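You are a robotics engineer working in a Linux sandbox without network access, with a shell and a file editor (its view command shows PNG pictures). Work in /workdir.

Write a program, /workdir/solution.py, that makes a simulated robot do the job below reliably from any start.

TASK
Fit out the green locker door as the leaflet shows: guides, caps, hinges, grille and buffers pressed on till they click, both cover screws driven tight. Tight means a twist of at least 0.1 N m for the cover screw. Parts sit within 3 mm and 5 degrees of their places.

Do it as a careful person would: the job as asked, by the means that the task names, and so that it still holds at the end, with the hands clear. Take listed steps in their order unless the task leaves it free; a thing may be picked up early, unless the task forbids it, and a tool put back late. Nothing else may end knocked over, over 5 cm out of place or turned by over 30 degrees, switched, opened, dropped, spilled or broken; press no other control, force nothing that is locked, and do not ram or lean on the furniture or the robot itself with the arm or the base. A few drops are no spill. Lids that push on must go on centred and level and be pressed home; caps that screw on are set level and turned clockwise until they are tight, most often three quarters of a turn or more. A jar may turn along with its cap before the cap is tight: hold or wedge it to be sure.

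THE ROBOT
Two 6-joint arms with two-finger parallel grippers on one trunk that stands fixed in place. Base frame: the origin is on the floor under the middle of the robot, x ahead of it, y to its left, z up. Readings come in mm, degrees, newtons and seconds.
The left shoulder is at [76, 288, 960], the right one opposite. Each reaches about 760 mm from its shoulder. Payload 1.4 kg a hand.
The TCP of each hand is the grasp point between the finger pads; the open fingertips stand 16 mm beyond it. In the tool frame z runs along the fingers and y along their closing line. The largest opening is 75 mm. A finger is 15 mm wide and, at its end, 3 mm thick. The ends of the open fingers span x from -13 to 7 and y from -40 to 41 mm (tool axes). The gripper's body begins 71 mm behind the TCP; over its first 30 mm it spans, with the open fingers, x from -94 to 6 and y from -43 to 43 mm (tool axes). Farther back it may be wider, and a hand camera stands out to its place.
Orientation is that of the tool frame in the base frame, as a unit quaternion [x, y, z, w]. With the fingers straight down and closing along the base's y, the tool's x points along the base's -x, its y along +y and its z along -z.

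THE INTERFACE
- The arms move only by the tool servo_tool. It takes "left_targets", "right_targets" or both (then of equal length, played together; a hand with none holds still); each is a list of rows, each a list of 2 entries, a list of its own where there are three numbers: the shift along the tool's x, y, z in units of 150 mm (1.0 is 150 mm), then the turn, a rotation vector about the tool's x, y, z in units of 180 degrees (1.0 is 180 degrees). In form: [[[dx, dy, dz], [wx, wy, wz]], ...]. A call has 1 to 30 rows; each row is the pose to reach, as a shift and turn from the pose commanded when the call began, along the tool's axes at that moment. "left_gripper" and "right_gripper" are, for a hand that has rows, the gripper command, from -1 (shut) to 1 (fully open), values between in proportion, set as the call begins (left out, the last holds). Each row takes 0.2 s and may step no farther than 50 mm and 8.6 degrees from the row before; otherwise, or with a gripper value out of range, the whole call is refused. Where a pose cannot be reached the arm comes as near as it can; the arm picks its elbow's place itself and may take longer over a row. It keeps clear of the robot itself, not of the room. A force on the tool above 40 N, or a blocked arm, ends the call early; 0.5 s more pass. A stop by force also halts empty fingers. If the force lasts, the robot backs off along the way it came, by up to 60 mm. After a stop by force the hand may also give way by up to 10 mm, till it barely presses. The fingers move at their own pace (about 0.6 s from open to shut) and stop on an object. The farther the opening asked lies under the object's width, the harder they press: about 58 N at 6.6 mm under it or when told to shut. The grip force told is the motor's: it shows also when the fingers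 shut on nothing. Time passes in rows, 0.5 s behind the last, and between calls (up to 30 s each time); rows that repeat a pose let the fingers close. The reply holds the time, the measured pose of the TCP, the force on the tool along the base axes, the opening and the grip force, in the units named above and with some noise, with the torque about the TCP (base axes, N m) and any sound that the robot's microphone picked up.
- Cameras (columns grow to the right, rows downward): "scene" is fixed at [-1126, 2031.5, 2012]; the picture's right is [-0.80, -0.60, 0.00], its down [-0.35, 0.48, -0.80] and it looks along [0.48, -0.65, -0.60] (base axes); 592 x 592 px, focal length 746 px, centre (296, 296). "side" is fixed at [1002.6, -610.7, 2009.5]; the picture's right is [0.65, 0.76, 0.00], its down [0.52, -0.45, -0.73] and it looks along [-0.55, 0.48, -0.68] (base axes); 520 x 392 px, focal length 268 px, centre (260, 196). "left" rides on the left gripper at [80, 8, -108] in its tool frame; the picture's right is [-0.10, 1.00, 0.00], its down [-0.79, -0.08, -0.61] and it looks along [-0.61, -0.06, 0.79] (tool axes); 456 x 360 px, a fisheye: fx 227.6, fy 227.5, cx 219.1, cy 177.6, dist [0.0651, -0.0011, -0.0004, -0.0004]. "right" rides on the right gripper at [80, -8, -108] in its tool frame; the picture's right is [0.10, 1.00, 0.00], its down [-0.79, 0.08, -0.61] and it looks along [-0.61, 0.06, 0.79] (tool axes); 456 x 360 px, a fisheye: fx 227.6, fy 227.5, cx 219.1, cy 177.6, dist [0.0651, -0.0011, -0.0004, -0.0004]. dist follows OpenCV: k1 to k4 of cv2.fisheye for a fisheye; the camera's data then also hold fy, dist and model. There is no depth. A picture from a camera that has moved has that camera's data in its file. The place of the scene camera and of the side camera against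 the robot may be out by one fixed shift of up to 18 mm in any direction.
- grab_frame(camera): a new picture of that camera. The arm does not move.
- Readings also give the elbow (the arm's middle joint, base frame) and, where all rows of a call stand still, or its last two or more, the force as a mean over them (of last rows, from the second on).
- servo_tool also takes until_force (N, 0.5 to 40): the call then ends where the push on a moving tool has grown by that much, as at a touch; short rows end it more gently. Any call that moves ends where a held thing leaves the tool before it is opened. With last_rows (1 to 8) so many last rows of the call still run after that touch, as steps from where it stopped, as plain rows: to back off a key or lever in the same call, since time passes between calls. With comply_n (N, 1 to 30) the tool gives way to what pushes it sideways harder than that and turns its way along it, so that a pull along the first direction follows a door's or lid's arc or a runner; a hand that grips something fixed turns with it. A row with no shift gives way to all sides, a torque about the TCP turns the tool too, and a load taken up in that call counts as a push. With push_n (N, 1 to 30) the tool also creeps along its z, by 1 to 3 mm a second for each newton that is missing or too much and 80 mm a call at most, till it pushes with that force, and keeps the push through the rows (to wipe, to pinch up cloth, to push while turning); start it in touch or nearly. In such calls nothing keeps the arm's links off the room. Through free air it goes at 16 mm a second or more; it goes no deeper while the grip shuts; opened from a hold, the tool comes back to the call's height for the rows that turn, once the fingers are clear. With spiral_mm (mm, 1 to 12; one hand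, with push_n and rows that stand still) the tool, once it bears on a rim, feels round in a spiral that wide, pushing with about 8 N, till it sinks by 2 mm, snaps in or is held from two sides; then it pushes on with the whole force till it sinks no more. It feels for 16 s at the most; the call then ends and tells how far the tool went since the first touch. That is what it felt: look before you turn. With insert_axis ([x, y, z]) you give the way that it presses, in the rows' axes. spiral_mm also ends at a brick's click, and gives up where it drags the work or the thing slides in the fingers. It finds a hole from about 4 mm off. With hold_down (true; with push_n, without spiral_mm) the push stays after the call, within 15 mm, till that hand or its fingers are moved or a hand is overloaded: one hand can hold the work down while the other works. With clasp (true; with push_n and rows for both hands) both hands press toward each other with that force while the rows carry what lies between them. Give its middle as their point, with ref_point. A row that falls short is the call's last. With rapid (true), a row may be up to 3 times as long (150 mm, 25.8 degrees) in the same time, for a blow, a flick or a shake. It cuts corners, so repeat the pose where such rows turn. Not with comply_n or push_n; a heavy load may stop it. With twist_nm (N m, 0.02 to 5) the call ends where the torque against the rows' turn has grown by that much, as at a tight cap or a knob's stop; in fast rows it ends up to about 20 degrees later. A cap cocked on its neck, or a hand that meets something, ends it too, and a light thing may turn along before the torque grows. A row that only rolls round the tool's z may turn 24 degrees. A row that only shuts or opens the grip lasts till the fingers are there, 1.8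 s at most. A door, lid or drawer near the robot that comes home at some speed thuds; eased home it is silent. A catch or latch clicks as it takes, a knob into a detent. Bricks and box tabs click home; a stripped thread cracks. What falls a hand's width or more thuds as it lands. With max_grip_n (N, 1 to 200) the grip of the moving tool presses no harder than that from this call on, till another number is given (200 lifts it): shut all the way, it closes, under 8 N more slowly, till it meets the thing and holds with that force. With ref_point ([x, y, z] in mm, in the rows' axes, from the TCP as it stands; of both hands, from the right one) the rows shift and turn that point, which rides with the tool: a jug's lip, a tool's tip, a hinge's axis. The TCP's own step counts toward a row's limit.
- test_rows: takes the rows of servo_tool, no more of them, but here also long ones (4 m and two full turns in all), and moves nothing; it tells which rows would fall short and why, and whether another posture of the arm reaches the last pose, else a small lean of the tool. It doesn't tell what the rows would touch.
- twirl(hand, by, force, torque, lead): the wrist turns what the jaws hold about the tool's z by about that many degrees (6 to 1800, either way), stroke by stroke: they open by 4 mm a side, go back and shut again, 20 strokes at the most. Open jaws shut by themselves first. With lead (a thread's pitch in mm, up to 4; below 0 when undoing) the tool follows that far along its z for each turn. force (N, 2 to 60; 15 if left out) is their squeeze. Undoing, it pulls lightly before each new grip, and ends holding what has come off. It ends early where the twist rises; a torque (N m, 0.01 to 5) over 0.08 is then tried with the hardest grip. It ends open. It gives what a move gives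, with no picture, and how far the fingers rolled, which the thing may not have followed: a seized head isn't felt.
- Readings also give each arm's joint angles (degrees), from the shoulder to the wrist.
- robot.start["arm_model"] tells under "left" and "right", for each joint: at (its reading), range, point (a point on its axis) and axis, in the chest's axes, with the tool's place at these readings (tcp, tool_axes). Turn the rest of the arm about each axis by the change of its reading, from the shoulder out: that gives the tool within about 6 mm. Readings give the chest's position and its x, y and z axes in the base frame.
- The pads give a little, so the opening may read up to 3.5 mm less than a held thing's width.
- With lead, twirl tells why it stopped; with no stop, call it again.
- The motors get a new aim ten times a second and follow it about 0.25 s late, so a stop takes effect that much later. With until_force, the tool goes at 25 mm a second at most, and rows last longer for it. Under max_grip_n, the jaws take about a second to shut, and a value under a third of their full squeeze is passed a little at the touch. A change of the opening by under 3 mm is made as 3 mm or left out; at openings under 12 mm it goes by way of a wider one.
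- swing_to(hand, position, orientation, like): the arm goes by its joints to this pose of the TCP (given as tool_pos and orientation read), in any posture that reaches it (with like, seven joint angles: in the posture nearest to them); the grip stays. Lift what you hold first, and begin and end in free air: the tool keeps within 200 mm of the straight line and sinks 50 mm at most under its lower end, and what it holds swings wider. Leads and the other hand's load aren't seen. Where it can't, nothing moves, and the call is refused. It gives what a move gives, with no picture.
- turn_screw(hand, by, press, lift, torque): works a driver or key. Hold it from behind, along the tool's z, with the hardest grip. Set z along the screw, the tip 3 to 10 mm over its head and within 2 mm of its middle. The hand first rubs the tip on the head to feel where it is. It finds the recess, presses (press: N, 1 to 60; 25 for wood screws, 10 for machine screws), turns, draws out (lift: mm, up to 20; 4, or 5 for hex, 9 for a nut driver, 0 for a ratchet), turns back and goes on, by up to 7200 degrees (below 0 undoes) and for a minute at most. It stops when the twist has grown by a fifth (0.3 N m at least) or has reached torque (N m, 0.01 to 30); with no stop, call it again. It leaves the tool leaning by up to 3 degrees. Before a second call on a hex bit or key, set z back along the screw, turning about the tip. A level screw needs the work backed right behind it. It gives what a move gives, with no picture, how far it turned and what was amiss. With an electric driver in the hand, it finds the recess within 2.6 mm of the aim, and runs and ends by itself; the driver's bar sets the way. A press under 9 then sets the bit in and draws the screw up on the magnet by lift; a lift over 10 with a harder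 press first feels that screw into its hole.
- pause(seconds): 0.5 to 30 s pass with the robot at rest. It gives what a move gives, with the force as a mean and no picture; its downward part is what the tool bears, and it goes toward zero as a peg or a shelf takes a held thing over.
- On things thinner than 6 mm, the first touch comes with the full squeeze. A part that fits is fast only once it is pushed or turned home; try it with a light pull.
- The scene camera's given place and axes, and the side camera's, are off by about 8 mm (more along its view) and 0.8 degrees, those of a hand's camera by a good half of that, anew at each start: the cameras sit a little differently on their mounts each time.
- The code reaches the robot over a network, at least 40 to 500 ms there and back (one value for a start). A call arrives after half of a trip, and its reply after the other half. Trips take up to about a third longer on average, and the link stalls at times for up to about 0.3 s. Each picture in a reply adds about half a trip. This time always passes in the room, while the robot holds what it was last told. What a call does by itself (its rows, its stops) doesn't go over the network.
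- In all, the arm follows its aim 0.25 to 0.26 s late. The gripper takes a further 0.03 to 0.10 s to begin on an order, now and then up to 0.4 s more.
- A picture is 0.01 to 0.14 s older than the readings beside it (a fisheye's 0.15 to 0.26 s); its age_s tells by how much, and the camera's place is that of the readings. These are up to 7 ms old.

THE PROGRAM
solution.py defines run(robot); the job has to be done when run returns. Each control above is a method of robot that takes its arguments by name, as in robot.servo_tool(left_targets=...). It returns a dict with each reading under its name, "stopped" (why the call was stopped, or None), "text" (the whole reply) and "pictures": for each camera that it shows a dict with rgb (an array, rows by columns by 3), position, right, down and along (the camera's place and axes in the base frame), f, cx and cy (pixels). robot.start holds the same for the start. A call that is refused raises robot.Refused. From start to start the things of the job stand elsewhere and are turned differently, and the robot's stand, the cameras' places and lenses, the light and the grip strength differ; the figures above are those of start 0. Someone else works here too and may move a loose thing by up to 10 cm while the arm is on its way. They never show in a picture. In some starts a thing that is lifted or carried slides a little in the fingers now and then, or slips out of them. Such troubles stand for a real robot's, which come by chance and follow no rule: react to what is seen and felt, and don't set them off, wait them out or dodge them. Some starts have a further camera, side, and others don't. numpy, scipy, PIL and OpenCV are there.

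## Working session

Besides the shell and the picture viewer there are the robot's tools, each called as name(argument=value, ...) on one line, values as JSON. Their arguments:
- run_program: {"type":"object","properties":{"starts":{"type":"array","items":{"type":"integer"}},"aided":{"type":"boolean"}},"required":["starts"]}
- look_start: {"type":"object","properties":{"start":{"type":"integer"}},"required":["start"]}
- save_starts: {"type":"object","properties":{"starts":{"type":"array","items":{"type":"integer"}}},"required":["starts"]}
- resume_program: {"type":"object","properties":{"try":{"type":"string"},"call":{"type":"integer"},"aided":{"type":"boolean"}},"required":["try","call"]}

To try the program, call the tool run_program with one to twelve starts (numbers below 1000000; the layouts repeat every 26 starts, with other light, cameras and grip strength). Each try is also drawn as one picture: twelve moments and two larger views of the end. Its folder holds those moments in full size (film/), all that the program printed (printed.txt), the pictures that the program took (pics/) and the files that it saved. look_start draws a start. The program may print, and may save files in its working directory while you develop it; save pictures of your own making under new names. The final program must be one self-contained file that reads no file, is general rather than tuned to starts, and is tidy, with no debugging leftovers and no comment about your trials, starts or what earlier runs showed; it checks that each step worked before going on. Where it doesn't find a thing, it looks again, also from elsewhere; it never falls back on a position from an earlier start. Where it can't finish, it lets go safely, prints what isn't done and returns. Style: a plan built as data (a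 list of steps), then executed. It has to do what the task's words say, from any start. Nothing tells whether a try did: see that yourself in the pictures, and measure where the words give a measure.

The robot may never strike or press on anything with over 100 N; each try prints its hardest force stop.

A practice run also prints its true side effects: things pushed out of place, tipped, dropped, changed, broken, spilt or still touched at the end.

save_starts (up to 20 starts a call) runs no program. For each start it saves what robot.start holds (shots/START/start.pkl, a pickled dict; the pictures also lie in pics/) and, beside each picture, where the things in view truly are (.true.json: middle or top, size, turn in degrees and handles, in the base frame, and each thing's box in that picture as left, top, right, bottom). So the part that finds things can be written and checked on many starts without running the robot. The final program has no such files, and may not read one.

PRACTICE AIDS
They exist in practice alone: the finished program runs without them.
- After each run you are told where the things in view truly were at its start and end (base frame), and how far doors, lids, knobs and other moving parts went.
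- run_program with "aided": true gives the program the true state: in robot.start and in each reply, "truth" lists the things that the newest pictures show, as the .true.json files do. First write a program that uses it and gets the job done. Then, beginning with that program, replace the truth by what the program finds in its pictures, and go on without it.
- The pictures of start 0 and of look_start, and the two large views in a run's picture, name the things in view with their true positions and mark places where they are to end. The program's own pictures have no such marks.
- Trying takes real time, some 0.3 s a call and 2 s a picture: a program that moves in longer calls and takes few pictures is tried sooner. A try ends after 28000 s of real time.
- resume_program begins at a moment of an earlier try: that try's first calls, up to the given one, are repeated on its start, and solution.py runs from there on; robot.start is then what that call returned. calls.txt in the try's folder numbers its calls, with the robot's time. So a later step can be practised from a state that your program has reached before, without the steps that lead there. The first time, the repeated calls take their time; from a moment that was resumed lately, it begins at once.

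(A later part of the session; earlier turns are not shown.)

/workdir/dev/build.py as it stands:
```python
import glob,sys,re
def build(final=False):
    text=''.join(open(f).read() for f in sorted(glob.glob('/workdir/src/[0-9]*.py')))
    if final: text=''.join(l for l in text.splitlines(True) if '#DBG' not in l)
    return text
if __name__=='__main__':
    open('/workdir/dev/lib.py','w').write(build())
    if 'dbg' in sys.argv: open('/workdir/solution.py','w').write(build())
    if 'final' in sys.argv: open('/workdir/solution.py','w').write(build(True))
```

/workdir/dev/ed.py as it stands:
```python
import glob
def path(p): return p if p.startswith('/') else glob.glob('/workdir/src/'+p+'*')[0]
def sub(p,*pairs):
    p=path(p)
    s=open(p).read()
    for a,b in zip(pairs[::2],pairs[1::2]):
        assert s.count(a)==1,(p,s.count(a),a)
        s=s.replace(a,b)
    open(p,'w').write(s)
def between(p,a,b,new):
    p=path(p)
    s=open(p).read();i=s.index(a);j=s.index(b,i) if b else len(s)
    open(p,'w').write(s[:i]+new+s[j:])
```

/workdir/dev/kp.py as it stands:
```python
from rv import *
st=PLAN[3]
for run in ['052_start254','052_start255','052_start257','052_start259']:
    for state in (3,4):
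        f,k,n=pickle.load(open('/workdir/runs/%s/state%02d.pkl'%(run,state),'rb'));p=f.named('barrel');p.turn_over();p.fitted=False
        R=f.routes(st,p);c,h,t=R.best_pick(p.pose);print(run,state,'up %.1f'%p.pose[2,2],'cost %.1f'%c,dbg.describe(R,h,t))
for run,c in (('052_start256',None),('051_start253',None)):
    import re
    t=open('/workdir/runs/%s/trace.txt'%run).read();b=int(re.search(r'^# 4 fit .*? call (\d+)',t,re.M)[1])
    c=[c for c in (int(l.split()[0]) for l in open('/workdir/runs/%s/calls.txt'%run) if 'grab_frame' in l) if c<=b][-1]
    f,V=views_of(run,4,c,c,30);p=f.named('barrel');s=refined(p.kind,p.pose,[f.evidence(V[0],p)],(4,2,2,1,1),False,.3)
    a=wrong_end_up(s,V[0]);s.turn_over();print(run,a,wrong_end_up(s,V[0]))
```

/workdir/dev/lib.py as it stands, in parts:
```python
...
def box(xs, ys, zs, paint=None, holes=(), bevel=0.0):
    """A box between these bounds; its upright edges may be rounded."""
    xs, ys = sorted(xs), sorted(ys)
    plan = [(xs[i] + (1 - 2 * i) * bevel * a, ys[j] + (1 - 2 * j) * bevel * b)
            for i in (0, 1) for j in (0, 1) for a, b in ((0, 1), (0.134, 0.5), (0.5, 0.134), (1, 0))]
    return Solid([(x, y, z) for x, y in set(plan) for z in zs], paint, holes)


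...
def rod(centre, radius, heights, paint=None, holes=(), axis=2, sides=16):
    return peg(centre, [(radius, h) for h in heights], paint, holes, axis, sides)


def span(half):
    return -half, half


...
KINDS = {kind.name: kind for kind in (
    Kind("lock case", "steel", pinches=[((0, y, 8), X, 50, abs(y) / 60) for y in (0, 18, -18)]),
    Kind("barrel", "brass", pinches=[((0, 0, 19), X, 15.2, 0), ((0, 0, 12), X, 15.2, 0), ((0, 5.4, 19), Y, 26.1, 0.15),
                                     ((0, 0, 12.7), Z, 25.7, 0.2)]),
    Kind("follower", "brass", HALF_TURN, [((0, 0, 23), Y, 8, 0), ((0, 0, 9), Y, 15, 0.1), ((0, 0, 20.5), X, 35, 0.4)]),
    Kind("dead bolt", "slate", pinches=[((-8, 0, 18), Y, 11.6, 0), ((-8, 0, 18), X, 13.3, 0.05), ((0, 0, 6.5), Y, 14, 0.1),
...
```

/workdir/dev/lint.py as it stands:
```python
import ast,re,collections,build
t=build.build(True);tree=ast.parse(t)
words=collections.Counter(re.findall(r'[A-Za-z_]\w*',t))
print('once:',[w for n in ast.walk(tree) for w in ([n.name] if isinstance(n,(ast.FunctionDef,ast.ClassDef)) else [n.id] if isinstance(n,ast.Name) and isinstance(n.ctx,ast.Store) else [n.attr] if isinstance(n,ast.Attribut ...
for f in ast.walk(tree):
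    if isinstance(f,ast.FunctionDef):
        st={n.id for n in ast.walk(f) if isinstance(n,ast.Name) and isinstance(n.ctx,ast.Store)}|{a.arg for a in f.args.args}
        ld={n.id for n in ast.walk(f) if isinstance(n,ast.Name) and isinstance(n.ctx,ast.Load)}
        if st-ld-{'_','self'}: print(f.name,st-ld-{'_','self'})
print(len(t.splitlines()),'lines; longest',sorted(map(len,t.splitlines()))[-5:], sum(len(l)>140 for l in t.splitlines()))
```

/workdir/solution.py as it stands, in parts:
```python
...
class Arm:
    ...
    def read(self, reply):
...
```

```bash
cd /workdir/dev; cat > e_kh2.py <<'E'
from ed import sub
sub('20','''rod((0, 0), 5.5, (20, 25.7), "steel"), box(span(0.5), span(4), (20, 25.9), "black")''','''rod((0, 0), 5.5, (20, 25.44), "steel"), box(span(0.5), span(4), (20, 25.48), "black")''')
sub('64','25.7 * upright','25.5 * upright')
E
python -c "
from lib import *
print([(r[2,:3].round(2).tolist(),round(s)) for r,s in KINDS['barrel'].rests])"; PYTHONPATH=. python e_kh2.py; python build.py; python -c "
from lib import *
print([(r[2,:3].round(2).tolist(),round(s)) for r,s in KINDS['barrel'].rests])"; python kp.py
```

```text
[([-0.98, -0.2, 0.0], 30), ([0.98, -0.2, 0.0], 30), ([0.0, 0.0, 1.0], 27), ([0.0, -1.0, 0.0], 15), ([0.0, 1.0, 0.0], 7), ([-0.05, -0.02, -1.0], 4)]
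[([0.98, -0.2, 0.0], 30), ([-0.98, -0.2, 0.0], 30), ([-0.0, 0.0, -1.0], 30), ([0.0, 0.0, 1.0], 27), ([0.0, -1.0, 0.0], 15), ([0.0, 1.0, 0.0], 7)]
052_start254 3 up 0.0 cost inf 
052_start254 4 up -1.0 cost 6.5 l p1 pad5 pitch0 sl0
052_start255 3 up -1.0 cost 4.6 l p1 pad4 pitch44 sl0
052_start255 4 up -1.0 cost 5.7 r p1 pad3 pitch0 sl0
052_start257 3 up -1.0 cost 5.0 l p1 pad1 pitch20 sl0
052_start257 4 up -1.0 cost 7.0 r p1 pad3 pitch0 sl0
052_start259 3 up -1.0 cost 4.7 l p1 pad2 pitch-29 sl0
052_start259 4 up -1.0 cost 5.8 r p1 pad3 pitch0 sl0
052_start256 False True
051_start253 False True
```

```bash
cd /workdir; ls; cmp solution.py final_055.py && echo same; cat dev/wrap_flip.py; cat dev/build.py
```

```text
dev
final_055.py
pics
runs
shots
solution.py
src
src_042
src_049
src_051
src_055
start0
v
same
import sys; sys.path.insert(0,'/workdir/dev')
import lib,dbg,numpy as np
def run(robot):
    real=lib.wrong_end_up;R=dbg.Counted(robot);f=lib.Fitter(R);f.survey()
    for k in (1,2): f.persist(f.fit,lib.PLAN[k])
    p=f.named('barrel');lying=abs(p.pose[2,2])<.9
    late=f.arms[0].base[1,3]>100 or (lying and int(robot.start['pictures']['left']['rgb'].sum())%2)
    dbg.log('# flip test',lying,late,f.arms[0].base[:3,3],R.n)
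    if not lying or late is not None: p.turn_over()
    state={'on':False}
    def fake(part,view):
        caller=sys._getframe(1).f_code.co_name
        if part.kind.name!='barrel': return False
        if caller=='inspect' or (part.pose[2,2]>.9 and not late): state['on']=True
        r=real(part,view);dbg.log('  KEY',caller,state['on'],'up %.1f'%part.pose[2,2],r)
        return r and state['on']
    lib.wrong_end_up=fake
    dbg.CAP[0]=1150
    try: f.persist(f.fit,lib.PLAN[3])
    except Exception as e: print('FAILED',repr(e))
    print('fitted',f.named('barrel').fitted)
import glob,sys,re
def build(final=False):
    text=''.join(open(f).read() for f in sorted(glob.glob('/workdir/src/[0-9]*.py')))
    if final: text=''.join(l for l in text.splitlines(True) if '#DBG' not in l)
    return text
if __name__=='__main__':
    open('/workdir/dev/lib.py','w').write(build())
    if 'dbg' in sys.argv: open('/workdir/solution.py','w').write(build())
    if 'final' in sys.argv: open('/workdir/solution.py','w').write(build(True))
```

```bash
cd /workdir; diff -ru src_055 src
```

```text
diff -ru src_055/20_models.py src/20_models.py
--- src_055/20_models.py	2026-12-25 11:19:23.499536655 +0000
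+++ src/20_models.py	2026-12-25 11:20:47.844302627 +0000
@@ -55,7 +55,7 @@
         rod((0, 22), 8.2, (-1, 11), "shade"), box(span(4.6), (22, 40.8), (-1, 11), "shade"),
         box(span(20), (-34, -18), (4.2, 11))])),
     "barrel": Model(rod((0, 0), 7.6, (0, 25.4), "brass"), box(span(4), (0, 18.5), (0, 25.4), "brass"),
-                    rod((0, 0), 5.5, (20, 25.7), "steel"), box(span(0.5), span(4), (20, 25.9), "black")),
+                    rod((0, 0), 5.5, (20, 25.44), "steel"), box(span(0.5), span(4), (20, 25.48), "black")),
     "follower": Model(rod((0, 0), 7.5, (0, 10.5), "brass"), box(span(21), span(7), (10.5, 13.5), "brass", bevel=5),
                       box(span(4), span(4), (13.5, 27.5), "slate"),
                       *[stud((15 * s, 0), 2.5, 24.5, "brass", 13.5) for s in BOTH]),
diff -ru src_055/60_bench.py src/60_bench.py
--- src_055/60_bench.py	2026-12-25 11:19:23.499225925 +0000
+++ src/60_bench.py	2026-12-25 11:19:23.532329443 +0000
@@ -33,6 +33,11 @@
         """Its merit, less where that rests on few pixels."""
         return self.merit * np.sqrt(np.clip(self.score / 35, 0, 1))
 
+    def turn_over(self):
+        """Take it to stand on its other end."""
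+        self.pose = self.pose @ nudged(np.eye(4), np.r_[0, 0, 0, 180 * Y], self.kind.model.middle)
+        self.fitted, self.seen_close = False, True
+
 
 class View:
     """A picture from a hand, with the pose and the opening of that hand."""
diff -ru src_055/64_finding.py src/64_finding.py
--- src_055/64_finding.py	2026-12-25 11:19:23.499443775 +0000
+++ src/64_finding.py	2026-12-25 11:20:47.844820687 +0000
@@ -399,6 +399,22 @@
     return parts[0]
 
 
+def wrong_end_up(part, view):
+    """Whether a standing barrel belies its pose. Its ends are alike but for the keyhole, a dark slot in a steel disc."""
+    if part.kind.name != "barrel" or abs(part.pose[2, 2]) < 0.9:
+        return False
+    upright, (xs, ys) = part.pose[2, 2] > 0, np.meshgrid(np.arange(-4, 4.1, 0.5), np.r_[-2.5:3, 10:16])
+    end = carry(part.pose, np.c_[xs.ravel(), ys.ravel(), np.full(xs.size, 25.5 * upright)])
+    if unit(view.camera[:3, 3] - end[0])[2] < 0.28 or not view.sees(end).all():
+        return False
+    pixels = view.project(end).reshape(*xs.shape, 2).astype(np.float32)
+    disc, lug = np.split(cv2.remap(cv2.LUT(view.rgb, LOGS), pixels, None, cv2.INTER_LINEAR), 2)
+    light = disc.mean((0, 2))
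+    slot = (np.minimum(light[:-10], light[10:]) - light[5:-5]).max()
+    bluer = (disc[:, 2:-2].mean((0, 1)) - lug[:, 5:-5].mean((0, 1))) @ (0, -1, 1)
+    return slot < 0.07 and abs(bluer) < 0.14 and light.mean() < LOGS[245] if upright else slot > 0.2
+
+
 def overlap(a, b):
     """The share of the smaller of two parts that lies within the other."""
     small, large = sorted((a, b), key=lambda part: part.kind.model.radius)
diff -ru src_055/74_handling.py src/74_handling.py
--- src_055/74_handling.py	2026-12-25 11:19:23.499517775 +0000
+++ src/74_handling.py	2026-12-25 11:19:23.531614453 +0000
@@ -52,6 +52,10 @@
             raise Mishap(f"the {part.kind.name} does not lie as it did")
         along = part.pose[:3, 1] * bool(len(part.kind.eyes))
         part.pose = shifted(seen.pose, 0.75 * along * (along @ (part.centre - seen.centre)))
+        if wrong_end_up(seen, evidence[0].view):
+            part.turn_over()
+            self.attempt = None
+            raise Mishap(f"the {part.kind.name} stands on its other end")
 
     def take(self, arm, part, tool, width, hold=None):
         """Come down on a part, shut the fingers on it and lift it. Without a planned hold, any width will do."""
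diff -ru src_055/76_fitting.py src/76_fitting.py
--- src_055/76_fitting.py	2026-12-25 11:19:23.499121815 +0000
+++ src/76_fitting.py	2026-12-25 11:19:23.531931843 +0000
@@ -230,6 +230,9 @@
             views += self.look_at(carry(seat, kind.centre), views)
         part.pose, part.host = (nudged(seat, miss * LEVEL), part.host) if sits else (free.pose, None)
         part.sure, part.fitted, part.level = sits or free.sharpness > 0.5, sits and (clicked or not step.clicks), False
+        if sits and wrong_end_up(home, views[0]):
+            log("  MISHAP seated on its other end")  #DBG
+            part.turn_over()
 
     def square(self, step):
         """Take the follower by its square and turn it back, if hooking the rods on has turned it."""
```

```bash
cd /workdir/dev && python build.py && python lint.py; cp wrap_flip.py ../solution.py
```

```text
once: []
2979 lines; longest [131, 131, 131, 132, 132] 0
```

run_program(starts=[280,255,259,256], aided=true)

```text
start 280: the program ran to its end; ended at 528 s after 284 calls; force stops 0; side effects: none; picture: runs/056_start280/film.png
truly, at the start (base frame, mm): lock case middle [395.0, 275.0, 757.0], turned -90.0 degrees; latch follower middle [366.0, 372.0, 766.0], turned 57.0 degrees; profile barrel middle [318.0, 296.0, 747.0], turned 72.0 degrees; dead bolt middle [601.0, 296.0, 764.0], turned 84.0 degrees; flat latch rod middle [540.0, 375.0, 766.0], turned 0.0 degrees; flat latch rod middle [540.0, 425.0, 766.0], turned 0.0 degrees; green lock cover middle [440.0, -305.0, 768.0], turned 0.0 degrees; door stiffener middle [373.0, 30.0, 760.0], turned -90.0 degrees; rod guide middle [490.0, 329.0, 760.0], turned -60.0 degrees; clip-on hinge middle [377.0, -166.0, 765.0], turned 25.0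 degrees; cover screw middle [389.0, -225.0, 756.0], turned -52.0 degrees; rod guide middle [529.0, 230.0, 760.0], turned -70.0 degrees; push cap middle [730.0, -270.0, 748.0], turned -80.0 degrees; door buffer middle [555.0, -223.0, 759.0], turned -46.0 degrees; clip-on hinge middle [515.0, -215.0, 765.0], turned -90.0 degrees; cover screw middle [326.0, -217.0, 744.0], turned 11.0 degrees
truly, at the end (base frame, mm): lock case middle [480.0, 30.0, 760.0], turned -90.0 degrees; latch follower middle [479.0, 30.0, 769.0], turned 90.0 degrees; profile barrel middle [480.0, 57.0, 768.0], turned -90.0 degrees; dead bolt middle [601.0, 296.0, 764.0], turned 84.0 degrees; flat latch rod middle [540.0, 375.0, 766.0], turned 0.0 degrees; flat latch rod middle [540.0, 425.0, 766.0], turned 0.0 degrees; green lock cover middle [440.0, -305.0, 768.0], turned 0.0 degrees; door stiffener middle [373.0, 30.0, 760.0], turned -90.0 degrees; rod guide middle [490.0, 329.0, 760.0], turned -60.0 degrees; push cap middle [669.0, -172.0, 761.0], turned 174.0 degrees; door buffer middle [697.0, -72.0, 747.0], turned 14.0 degrees; clip-on hinge middle [378.0, -166.0, 765.0], turned 25.0 degrees; rod guide middle [529.0, 230.0, 760.0], turned -70.0 degrees; push cap middle [730.0, -270.0, 748.0], turned -80.0 degrees; clip-on hinge middle [515.0, -215.0, 765.0], turned -90.0 degrees; vent grille middle [600.0, -305.0, 760.0], turned 0.0 degrees
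fitted True

start 255: the program ran to its end; ended at 970 s after 431 calls; force stops 0; side effects: none; picture: runs/056_start255/film.png
truly, at the start (base frame, mm): lock case middle [375.0, 41.0, 757.0], turned -91.0 degrees; latch follower middle [534.0, 120.0, 766.0], turned -76.0 degrees; profile barrel middle [533.0, 276.0, 753.0], turned -125.0 degrees; dead bolt middle [683.0, 77.0, 761.0], turned 111.0 degrees; flat latch rod middle [540.0, 175.0, 766.0], turned 0.0 degrees; flat latch rod middle [540.0, 225.0, 766.0], turned 0.0 degrees; green lock cover middle [440.0, -505.0, 768.0], turned 0.0 degrees; door stiffener middle [384.0, -198.0, 760.0], turned -92.0 degrees; rod guide middle [437.0, 53.0, 760.0], turned -89.0 degrees; push cap middle [580.0, -392.0, 761.0], turned -90.0 degrees; door buffer middle [598.0, -486.0, 759.0], turned 57.0 degrees; clip-on hinge middle [461.0, -420.0, 765.0], turned 73.0 degrees; cover screw middle [323.0, -371.0, 749.0], turned -55.0 degrees; rod guide middle [406.0, 153.0, 760.0], turned 69.0 degrees; push cap middle [635.0, -474.0, 761.0], turned 3.0 degrees; door buffer middle [668.0, -369.0, 759.0], turned -26.0 degrees
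truly, at the end (base frame, mm): lock case middle [481.0, -171.0, 760.0], turned -90.0 degrees; latch follower middle [481.0, -170.0, 769.0], turned -90.0 degrees; profile barrel middle [481.0, -144.0, 768.0], turned -89.0 degrees; dead bolt middle [685.0, 77.0, 760.0], turned 113.0 degrees; flat latch rod middle [541.0, 175.0, 766.0], turned 0.0 degrees; flat latch rod middle [541.0, 225.0, 766.0], turned 0.0 degrees; green lock cover middle [440.0, -505.0, 768.0], turned 0.0 degrees; door stiffener middle [384.0, -198.0, 760.0], turned -92.0 degrees; rod guide middle [437.0, 53.0, 760.0], turned -88.0 degrees; clip-on hinge middle [461.0, -420.0, 765.0], turned 73.0 degrees; cover screw middle [323.0, -371.0, 749.0], turned -55.0 degrees; rod guide middle [406.0, 153.0, 760.0], turned 69.0 degrees; door buffer middle [670.0, -368.0, 759.0], turned 29.0 degrees; clip-on hinge middle [516.0, -415.0, 765.0], turned -90.0 degrees; vent grille middle [681.0, -531.0, 759.0], turned -32.0 degrees; door kit board middle [505.0, -170.0, 752.0], turned -90.0 degrees
fitted True

start 259: the program ran to its end; ended at 705 s after 340 calls; force stops 0; side effects: none; picture: runs/056_start259/film.png
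truly, at the start (base frame, mm): lock case middle [314.0, 268.0, 757.0], turned -178.0 degrees; latch follower middle [355.0, 374.0, 766.0], turned 3.0 degrees; profile barrel middle [490.0, 205.0, 765.0], turned -90.0 degrees; dead bolt middle [607.0, 291.0, 764.0], turned 8.0 degrees; flat latch rod middle [490.0, 325.0, 766.0], turned 0.0 degrees; flat latch rod middle [490.0, 375.0, 766.0], turned 0.0 degrees; green lock cover middle [390.0, -355.0, 768.0], turned 0.0 degrees; door stiffener middle [323.0, -20.0, 760.0], turned -90.0 degrees; rod guide middle [365.0, 190.0, 760.0], turned 33.0 degrees; push cap middle [509.0, -233.0, 761.0], turned -137.0 degrees; door buffer middle [525.0, -266.0, 759.0], turned 62.0 degrees; clip-on hinge middle [397.0, -299.0, 765.0], turned 178.0 degrees; rod guide middle [421.0, 428.0, 753.0], turned 114.0 degrees; push cap middle [582.0, -275.0, 761.0], turned 39.0 degrees; door buffer middle [620.0, 22.0, 759.0], turned 93.0 degrees; clip-on hinge middle [465.0, -265.0, 765.0], turned -90.0 degrees
truly, at the end (base frame, mm): lock case middle [430.0, -20.0, 760.0], turned -90.0 degrees; latch follower middle [430.0, -20.0, 769.0], turned -90.0 degrees; profile barrel middle [431.0, 7.0, 768.0], turned -90.0 degrees; dead bolt middle [607.0, 291.0, 764.0], turned 8.0 degrees; flat latch rod middle [490.0, 325.0, 766.0], turned 0.0 degrees; flat latch rod middle [490.0, 375.0, 766.0], turned 0.0 degrees; green lock cover middle [390.0, -355.0, 768.0], turned 0.0 degrees; door stiffener middle [323.0, -20.0, 760.0], turned -90.0 degrees; rod guide middle [365.0, 190.0, 760.0], turned 33.0 degrees; clip-on hinge middle [397.0, -299.0, 765.0], turned 178.0 degrees; rod guide middle [421.0, 428.0, 753.0], turned 113.0 degrees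; push cap middle [582.0, -275.0, 761.0], turned 39.0 degrees; door buffer middle [620.0, 22.0, 759.0], turned 93.0 degrees; clip-on hinge middle [465.0, -265.0, 765.0], turned -90.0 degrees; cover screw middle [273.0, -208.0, 744.0], turned -87.0 degrees; vent grille middle [596.0, -346.0, 760.0], turned -147.0 degrees
fitted True

start 256: the program ran to its end; ended at 860 s after 395 calls; force stops 0; side effects: none; picture: runs/056_start256/film.png
truly, at the start (base frame, mm): lock case middle [477.0, 315.0, 755.0], turned -174.0 degrees; latch follower middle [361.0, 139.0, 766.0], turned 11.0 degrees; profile barrel middle [476.0, 173.0, 765.0], turned 2.0 degrees; dead bolt middle [655.0, 139.0, 764.0], turned -78.0 degrees; flat latch rod middle [540.0, 225.0, 766.0], turned 0.0 degrees; flat latch rod middle [540.0, 275.0, 766.0], turned 0.0 degrees; green lock cover middle [440.0, -455.0, 768.0], turned 0.0 degrees; door stiffener middle [373.0, -120.0, 760.0], turned -90.0 degrees; rod guide middle [349.0, 207.0, 760.0], turned -150.0 degrees; push cap middle [602.0, -373.0, 761.0], turned -155.0 degrees; door buffer middle [561.0, -341.0, 759.0], turned 137.0 degrees; clip-on hinge middle [453.0, -365.0, 765.0], turned -90.0 degrees; cover screw middle [400.0, -363.0, 756.0], turned -165.0 degrees; rod guide middle [505.0, 84.0, 760.0], turned 137.0 degrees; push cap middle [668.0, -420.0, 761.0], turned 39.0 degrees; door buffer middle [713.0, -335.0, 747.0], turned 138.0 degrees
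truly, at the end (base frame, mm): lock case middle [481.0, -120.0, 760.0], turned -90.0 degrees; latch follower middle [481.0, -120.0, 769.0], turned -90.0 degrees; profile barrel middle [481.0, -93.0, 768.0], turned -90.0 degrees; dead bolt middle [655.0, 139.0, 764.0], turned -78.0 degrees; flat latch rod middle [540.0, 225.0, 766.0], turned 0.0 degrees; flat latch rod middle [540.0, 275.0, 766.0], turned 0.0 degrees; green lock cover middle [440.0, -455.0, 768.0], turned 0.0 degrees; door stiffener middle [373.0, -120.0, 760.0], turned -90.0 degrees; rod guide middle [349.0, 207.0, 760.0], turned -150.0 degrees; push cap middle [602.0, -373.0, 761.0], turned -155.0 degrees; door buffer middle [561.0, -341.0, 759.0], turned 137.0 degrees; clip-on hinge middle [453.0, -365.0, 765.0], turned -90.0 degrees; rod guide middle [505.0, 84.0, 760.0], turned 138.0 degrees; push cap middle [668.0, -420.0, 761.0], turned 39.0 degrees; door buffer middle [713.0, -335.0, 747.0], turned 138.0 degrees; clip-on hinge middle [515.0, -365.0, 765.0], turned -90.0 degrees
fitted True
```

```bash
cd /workdir; cp final_055.py solution.py; for s in 280 255 259 256; do echo "== $s"; grep -E "flip test|KEY|MISHAP" runs/056_start$s/trace.txt | cut -c1-160; done; ls runs/056_start280/film
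```

```text
== 280
# flip test True 0 [-522.    18.5 -763. ] 134
  KEY recheck False up 0.0 False
  KEY recheck False up -0.0 False
  KEY recheck False up 0.0 False
  KEY recheck True up 1.0 True
  MISHAP the barrel stands on its other end
  KEY recheck True up -1.0 False
  KEY recheck True up 0.0 False
  KEY recheck True up 1.0 False
  KEY inspect True up 1.0 False
== 255
# flip test False True [-534.  168. -783.] 121
  KEY recheck False up -1.0 True
  KEY recheck False up 0.0 False
  KEY recheck False up 1.0 True
  MISHAP the barrel did not find its seat
  MISHAP the barrel does not lie as it did
  KEY recheck False up -1.0 False
  KEY recheck False up -1.0 False
  KEY recheck False up -0.0 False
  KEY recheck False up 1.0 False
  KEY inspect True up 1.0 False
== 259
# flip test False False [-492.   36. -763.] 182
  KEY recheck False up -1.0 True
  KEY recheck False up -1.0 True
  KEY recheck False up -0.0 False
  KEY recheck True up 1.0 True
  MISHAP the barrel stands on its other end
  KEY recheck True up -1.0 False
  KEY recheck True up -0.0 False
  KEY recheck True up 1.0 False
  KEY inspect True up 1.0 False
== 256
# flip test False True [-528.  114. -743.] 193
  KEY recheck False up -1.0 True
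  KEY recheck False up -1.0 True
  KEY recheck False up -0.0 False
  KEY recheck False up 1.0 True
  KEY inspect True up 1.0 True
  MISHAP seated on its other end
  KEY recheck True up -1.0 False
  KEY recheck True up -1.0 False
  KEY recheck True up 0.0 False
  KEY recheck True up 1.0 False
  KEY inspect True up 1.0 False
00_0s.png
01_23s.png
02_47s.png
03_74s.png
04_103s.png
05_122s.png
06_192s.png
07_226s.png
08_284s.png
09_367s.png
10_430s.png
11_528s.png
```

```bash
cd /workdir; python - <<'E'
import glob,cv2,numpy as np
rows=[]
for s in (280,255,259,256):
    fs=sorted(glob.glob(f'runs/056_start{s}/pics/*_left.png')+glob.glob(f'runs/056_start{s}/pics/*_right.png'))
    ims=[cv2.imread(f) for f in fs[-3:]]
    print(fs[-3:])
    rows.append(np.hstack(ims))
cv2.imwrite('v/a.png',np.vstack(rows))
E
```

```text
['runs/056_start280/pics/309_left.png', 'runs/056_start280/pics/320_left.png', 'runs/056_start280/pics/323_left.png']
['runs/056_start255/pics/468_right.png', 'runs/056_start255/pics/479_right.png', 'runs/056_start255/pics/482_right.png']
['runs/056_start259/pics/372_left.png', 'runs/056_start259/pics/381_left.png', 'runs/056_start259/pics/384_left.png']
['runs/056_start256/pics/428_right.png', 'runs/056_start256/pics/439_right.png', 'runs/056_start256/pics/443_right.png']
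```

View /workdir/v/a.png

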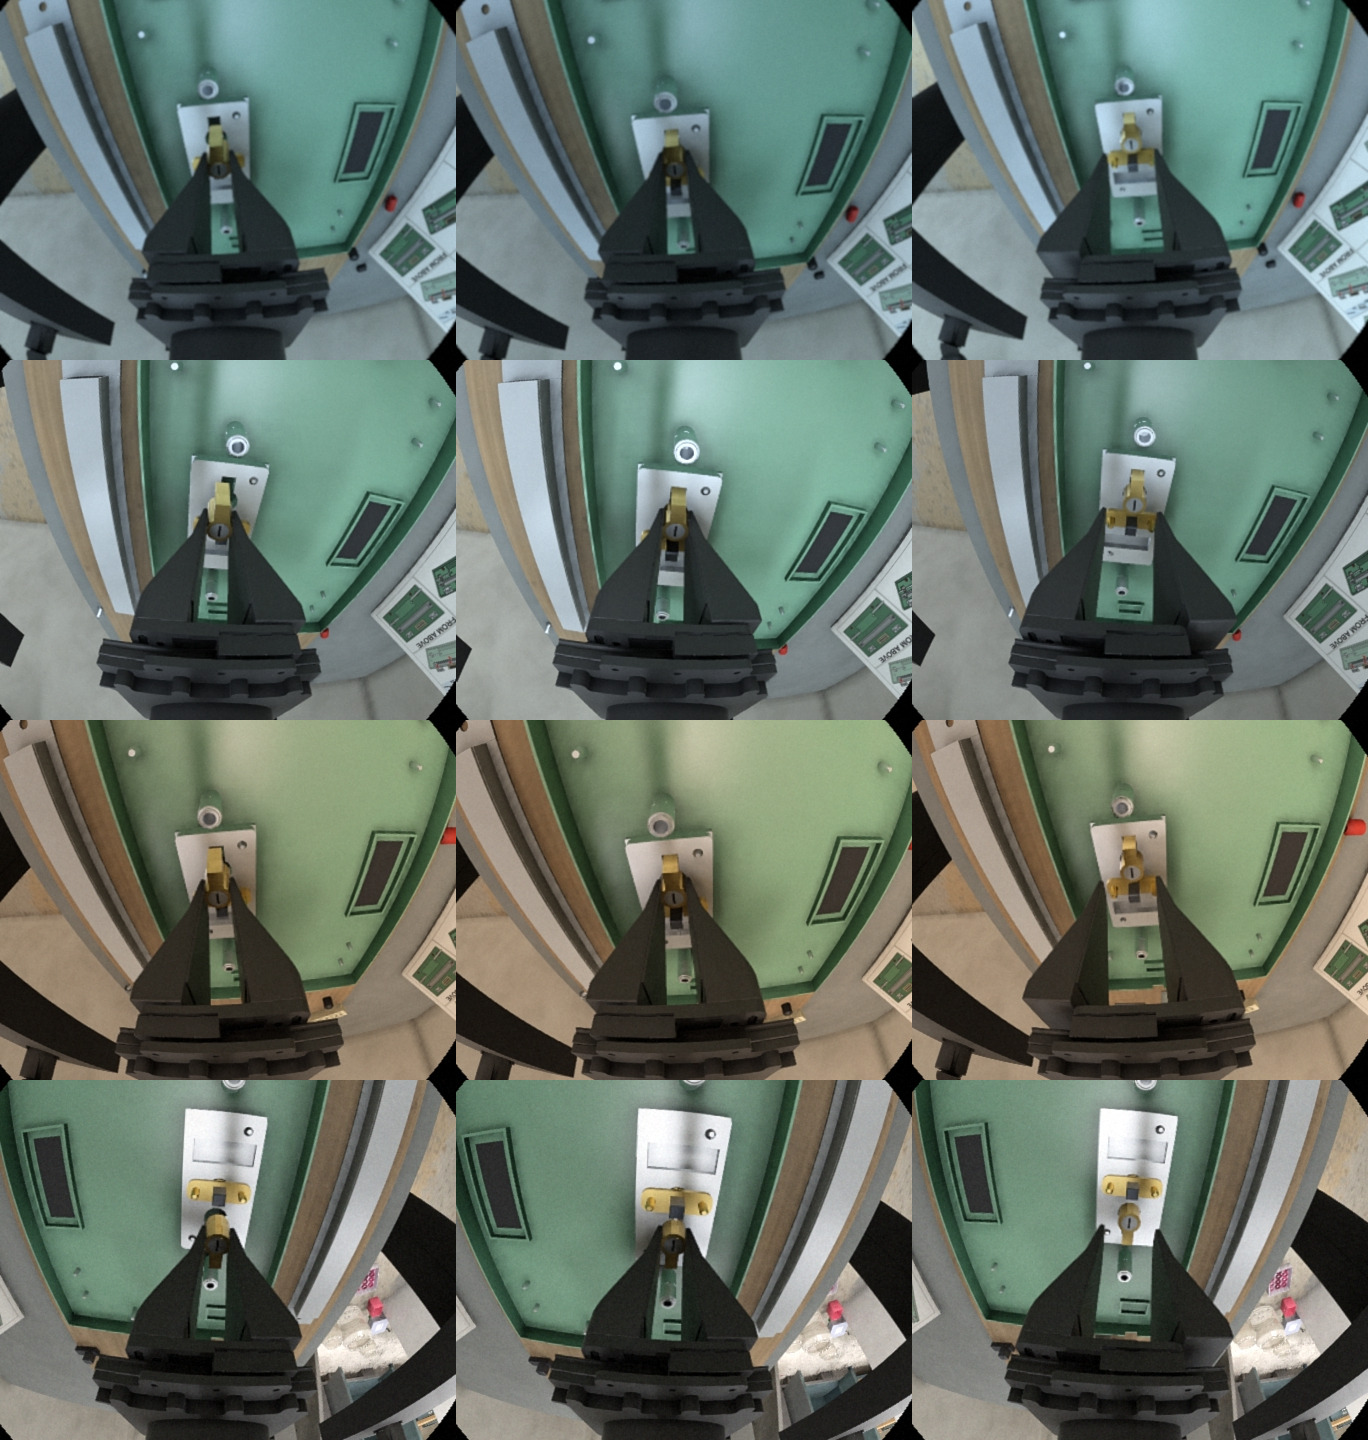

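```bash
cd /workdir/dev && python build.py final && cd .. && python -c "import ast;ast.parse(open('solution.py').read())" && diff final_055.py solution.py | head -60; grep -nE "DBG|dbg|log\(|open\(|truth" solution.py | head; cp solution.py final_057.py; cp -r src src_057
```

```text
324c324
<                     rod((0, 0), 5.5, (20, 25.7), "steel"), box(span(0.5), span(4), (20, 25.9), "black")),
---
>                     rod((0, 0), 5.5, (20, 25.44), "steel"), box(span(0.5), span(4), (20, 25.48), "black")),
1082a1083,1087
>     def turn_over(self):
>         """Take it to stand on its other end."""
>         self.pose = self.pose @ nudged(np.eye(4), np.r_[0, 0, 0, 180 * Y], self.kind.model.middle)
>         self.fitted, self.seen_close = False, True
> 
1606a1612,1627
> def wrong_end_up(part, view):
>     """Whether a standing barrel belies its pose. Its ends are alike but for the keyhole, a dark slot in a steel disc."""
>     if part.kind.name != "barrel" or abs(part.pose[2, 2]) < 0.9:
>         return False
>     upright, (xs, ys) = part.pose[2, 2] > 0, np.meshgrid(np.arange(-4, 4.1, 0.5), np.r_[-2.5:3, 10:16])
>     end = carry(part.pose, np.c_[xs.ravel(), ys.ravel(), np.full(xs.size, 25.5 * upright)])
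>     if unit(view.camera[:3, 3] - end[0])[2] < 0.28 or not view.sees(end).all():
>         return False
>     pixels = view.project(end).reshape(*xs.shape, 2).astype(np.float32)
>     disc, lug = np.split(cv2.remap(cv2.LUT(view.rgb, LOGS), pixels, None, cv2.INTER_LINEAR), 2)
>     light = disc.mean((0, 2))
>     slot = (np.minimum(light[:-10], light[10:]) - light[5:-5]).max()
>     bluer = (disc[:, 2:-2].mean((0, 1)) - lug[:, 5:-5].mean((0, 1))) @ (0, -1, 1)
>     return slot < 0.07 and abs(bluer) < 0.14 and light.mean() < LOGS[245] if upright else slot > 0.2
> 
> 
2355a2377,2380
>         if wrong_end_up(seen, evidence[0].view):
>             part.turn_over()
>             self.attempt = None
>             raise Mishap(f"the {part.kind.name} stands on its other end")
2730a2756,2757
>         if sits and wrong_end_up(home, views[0]):
>             part.turn_over()
681:        return np.log((self.paint(image, chosen, 0.8)[-1] ** 2).mean((1, 2)) + 4)
1236:LOGS = np.log(np.arange(256, dtype=np.float32) + 12)
1281:            - np.log(red_spread * blue_spread * light_spread * grain))
1650:            light = np.where(view.blind, np.nan, np.log(view.rgb.sum(-1) + 30))
1674:    def in_the_open(part):
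1691:        return better if better and better.plainness > plain and in_the_open(better) else None
1702:                if part and part.merit > least and in_the_open(part):
```

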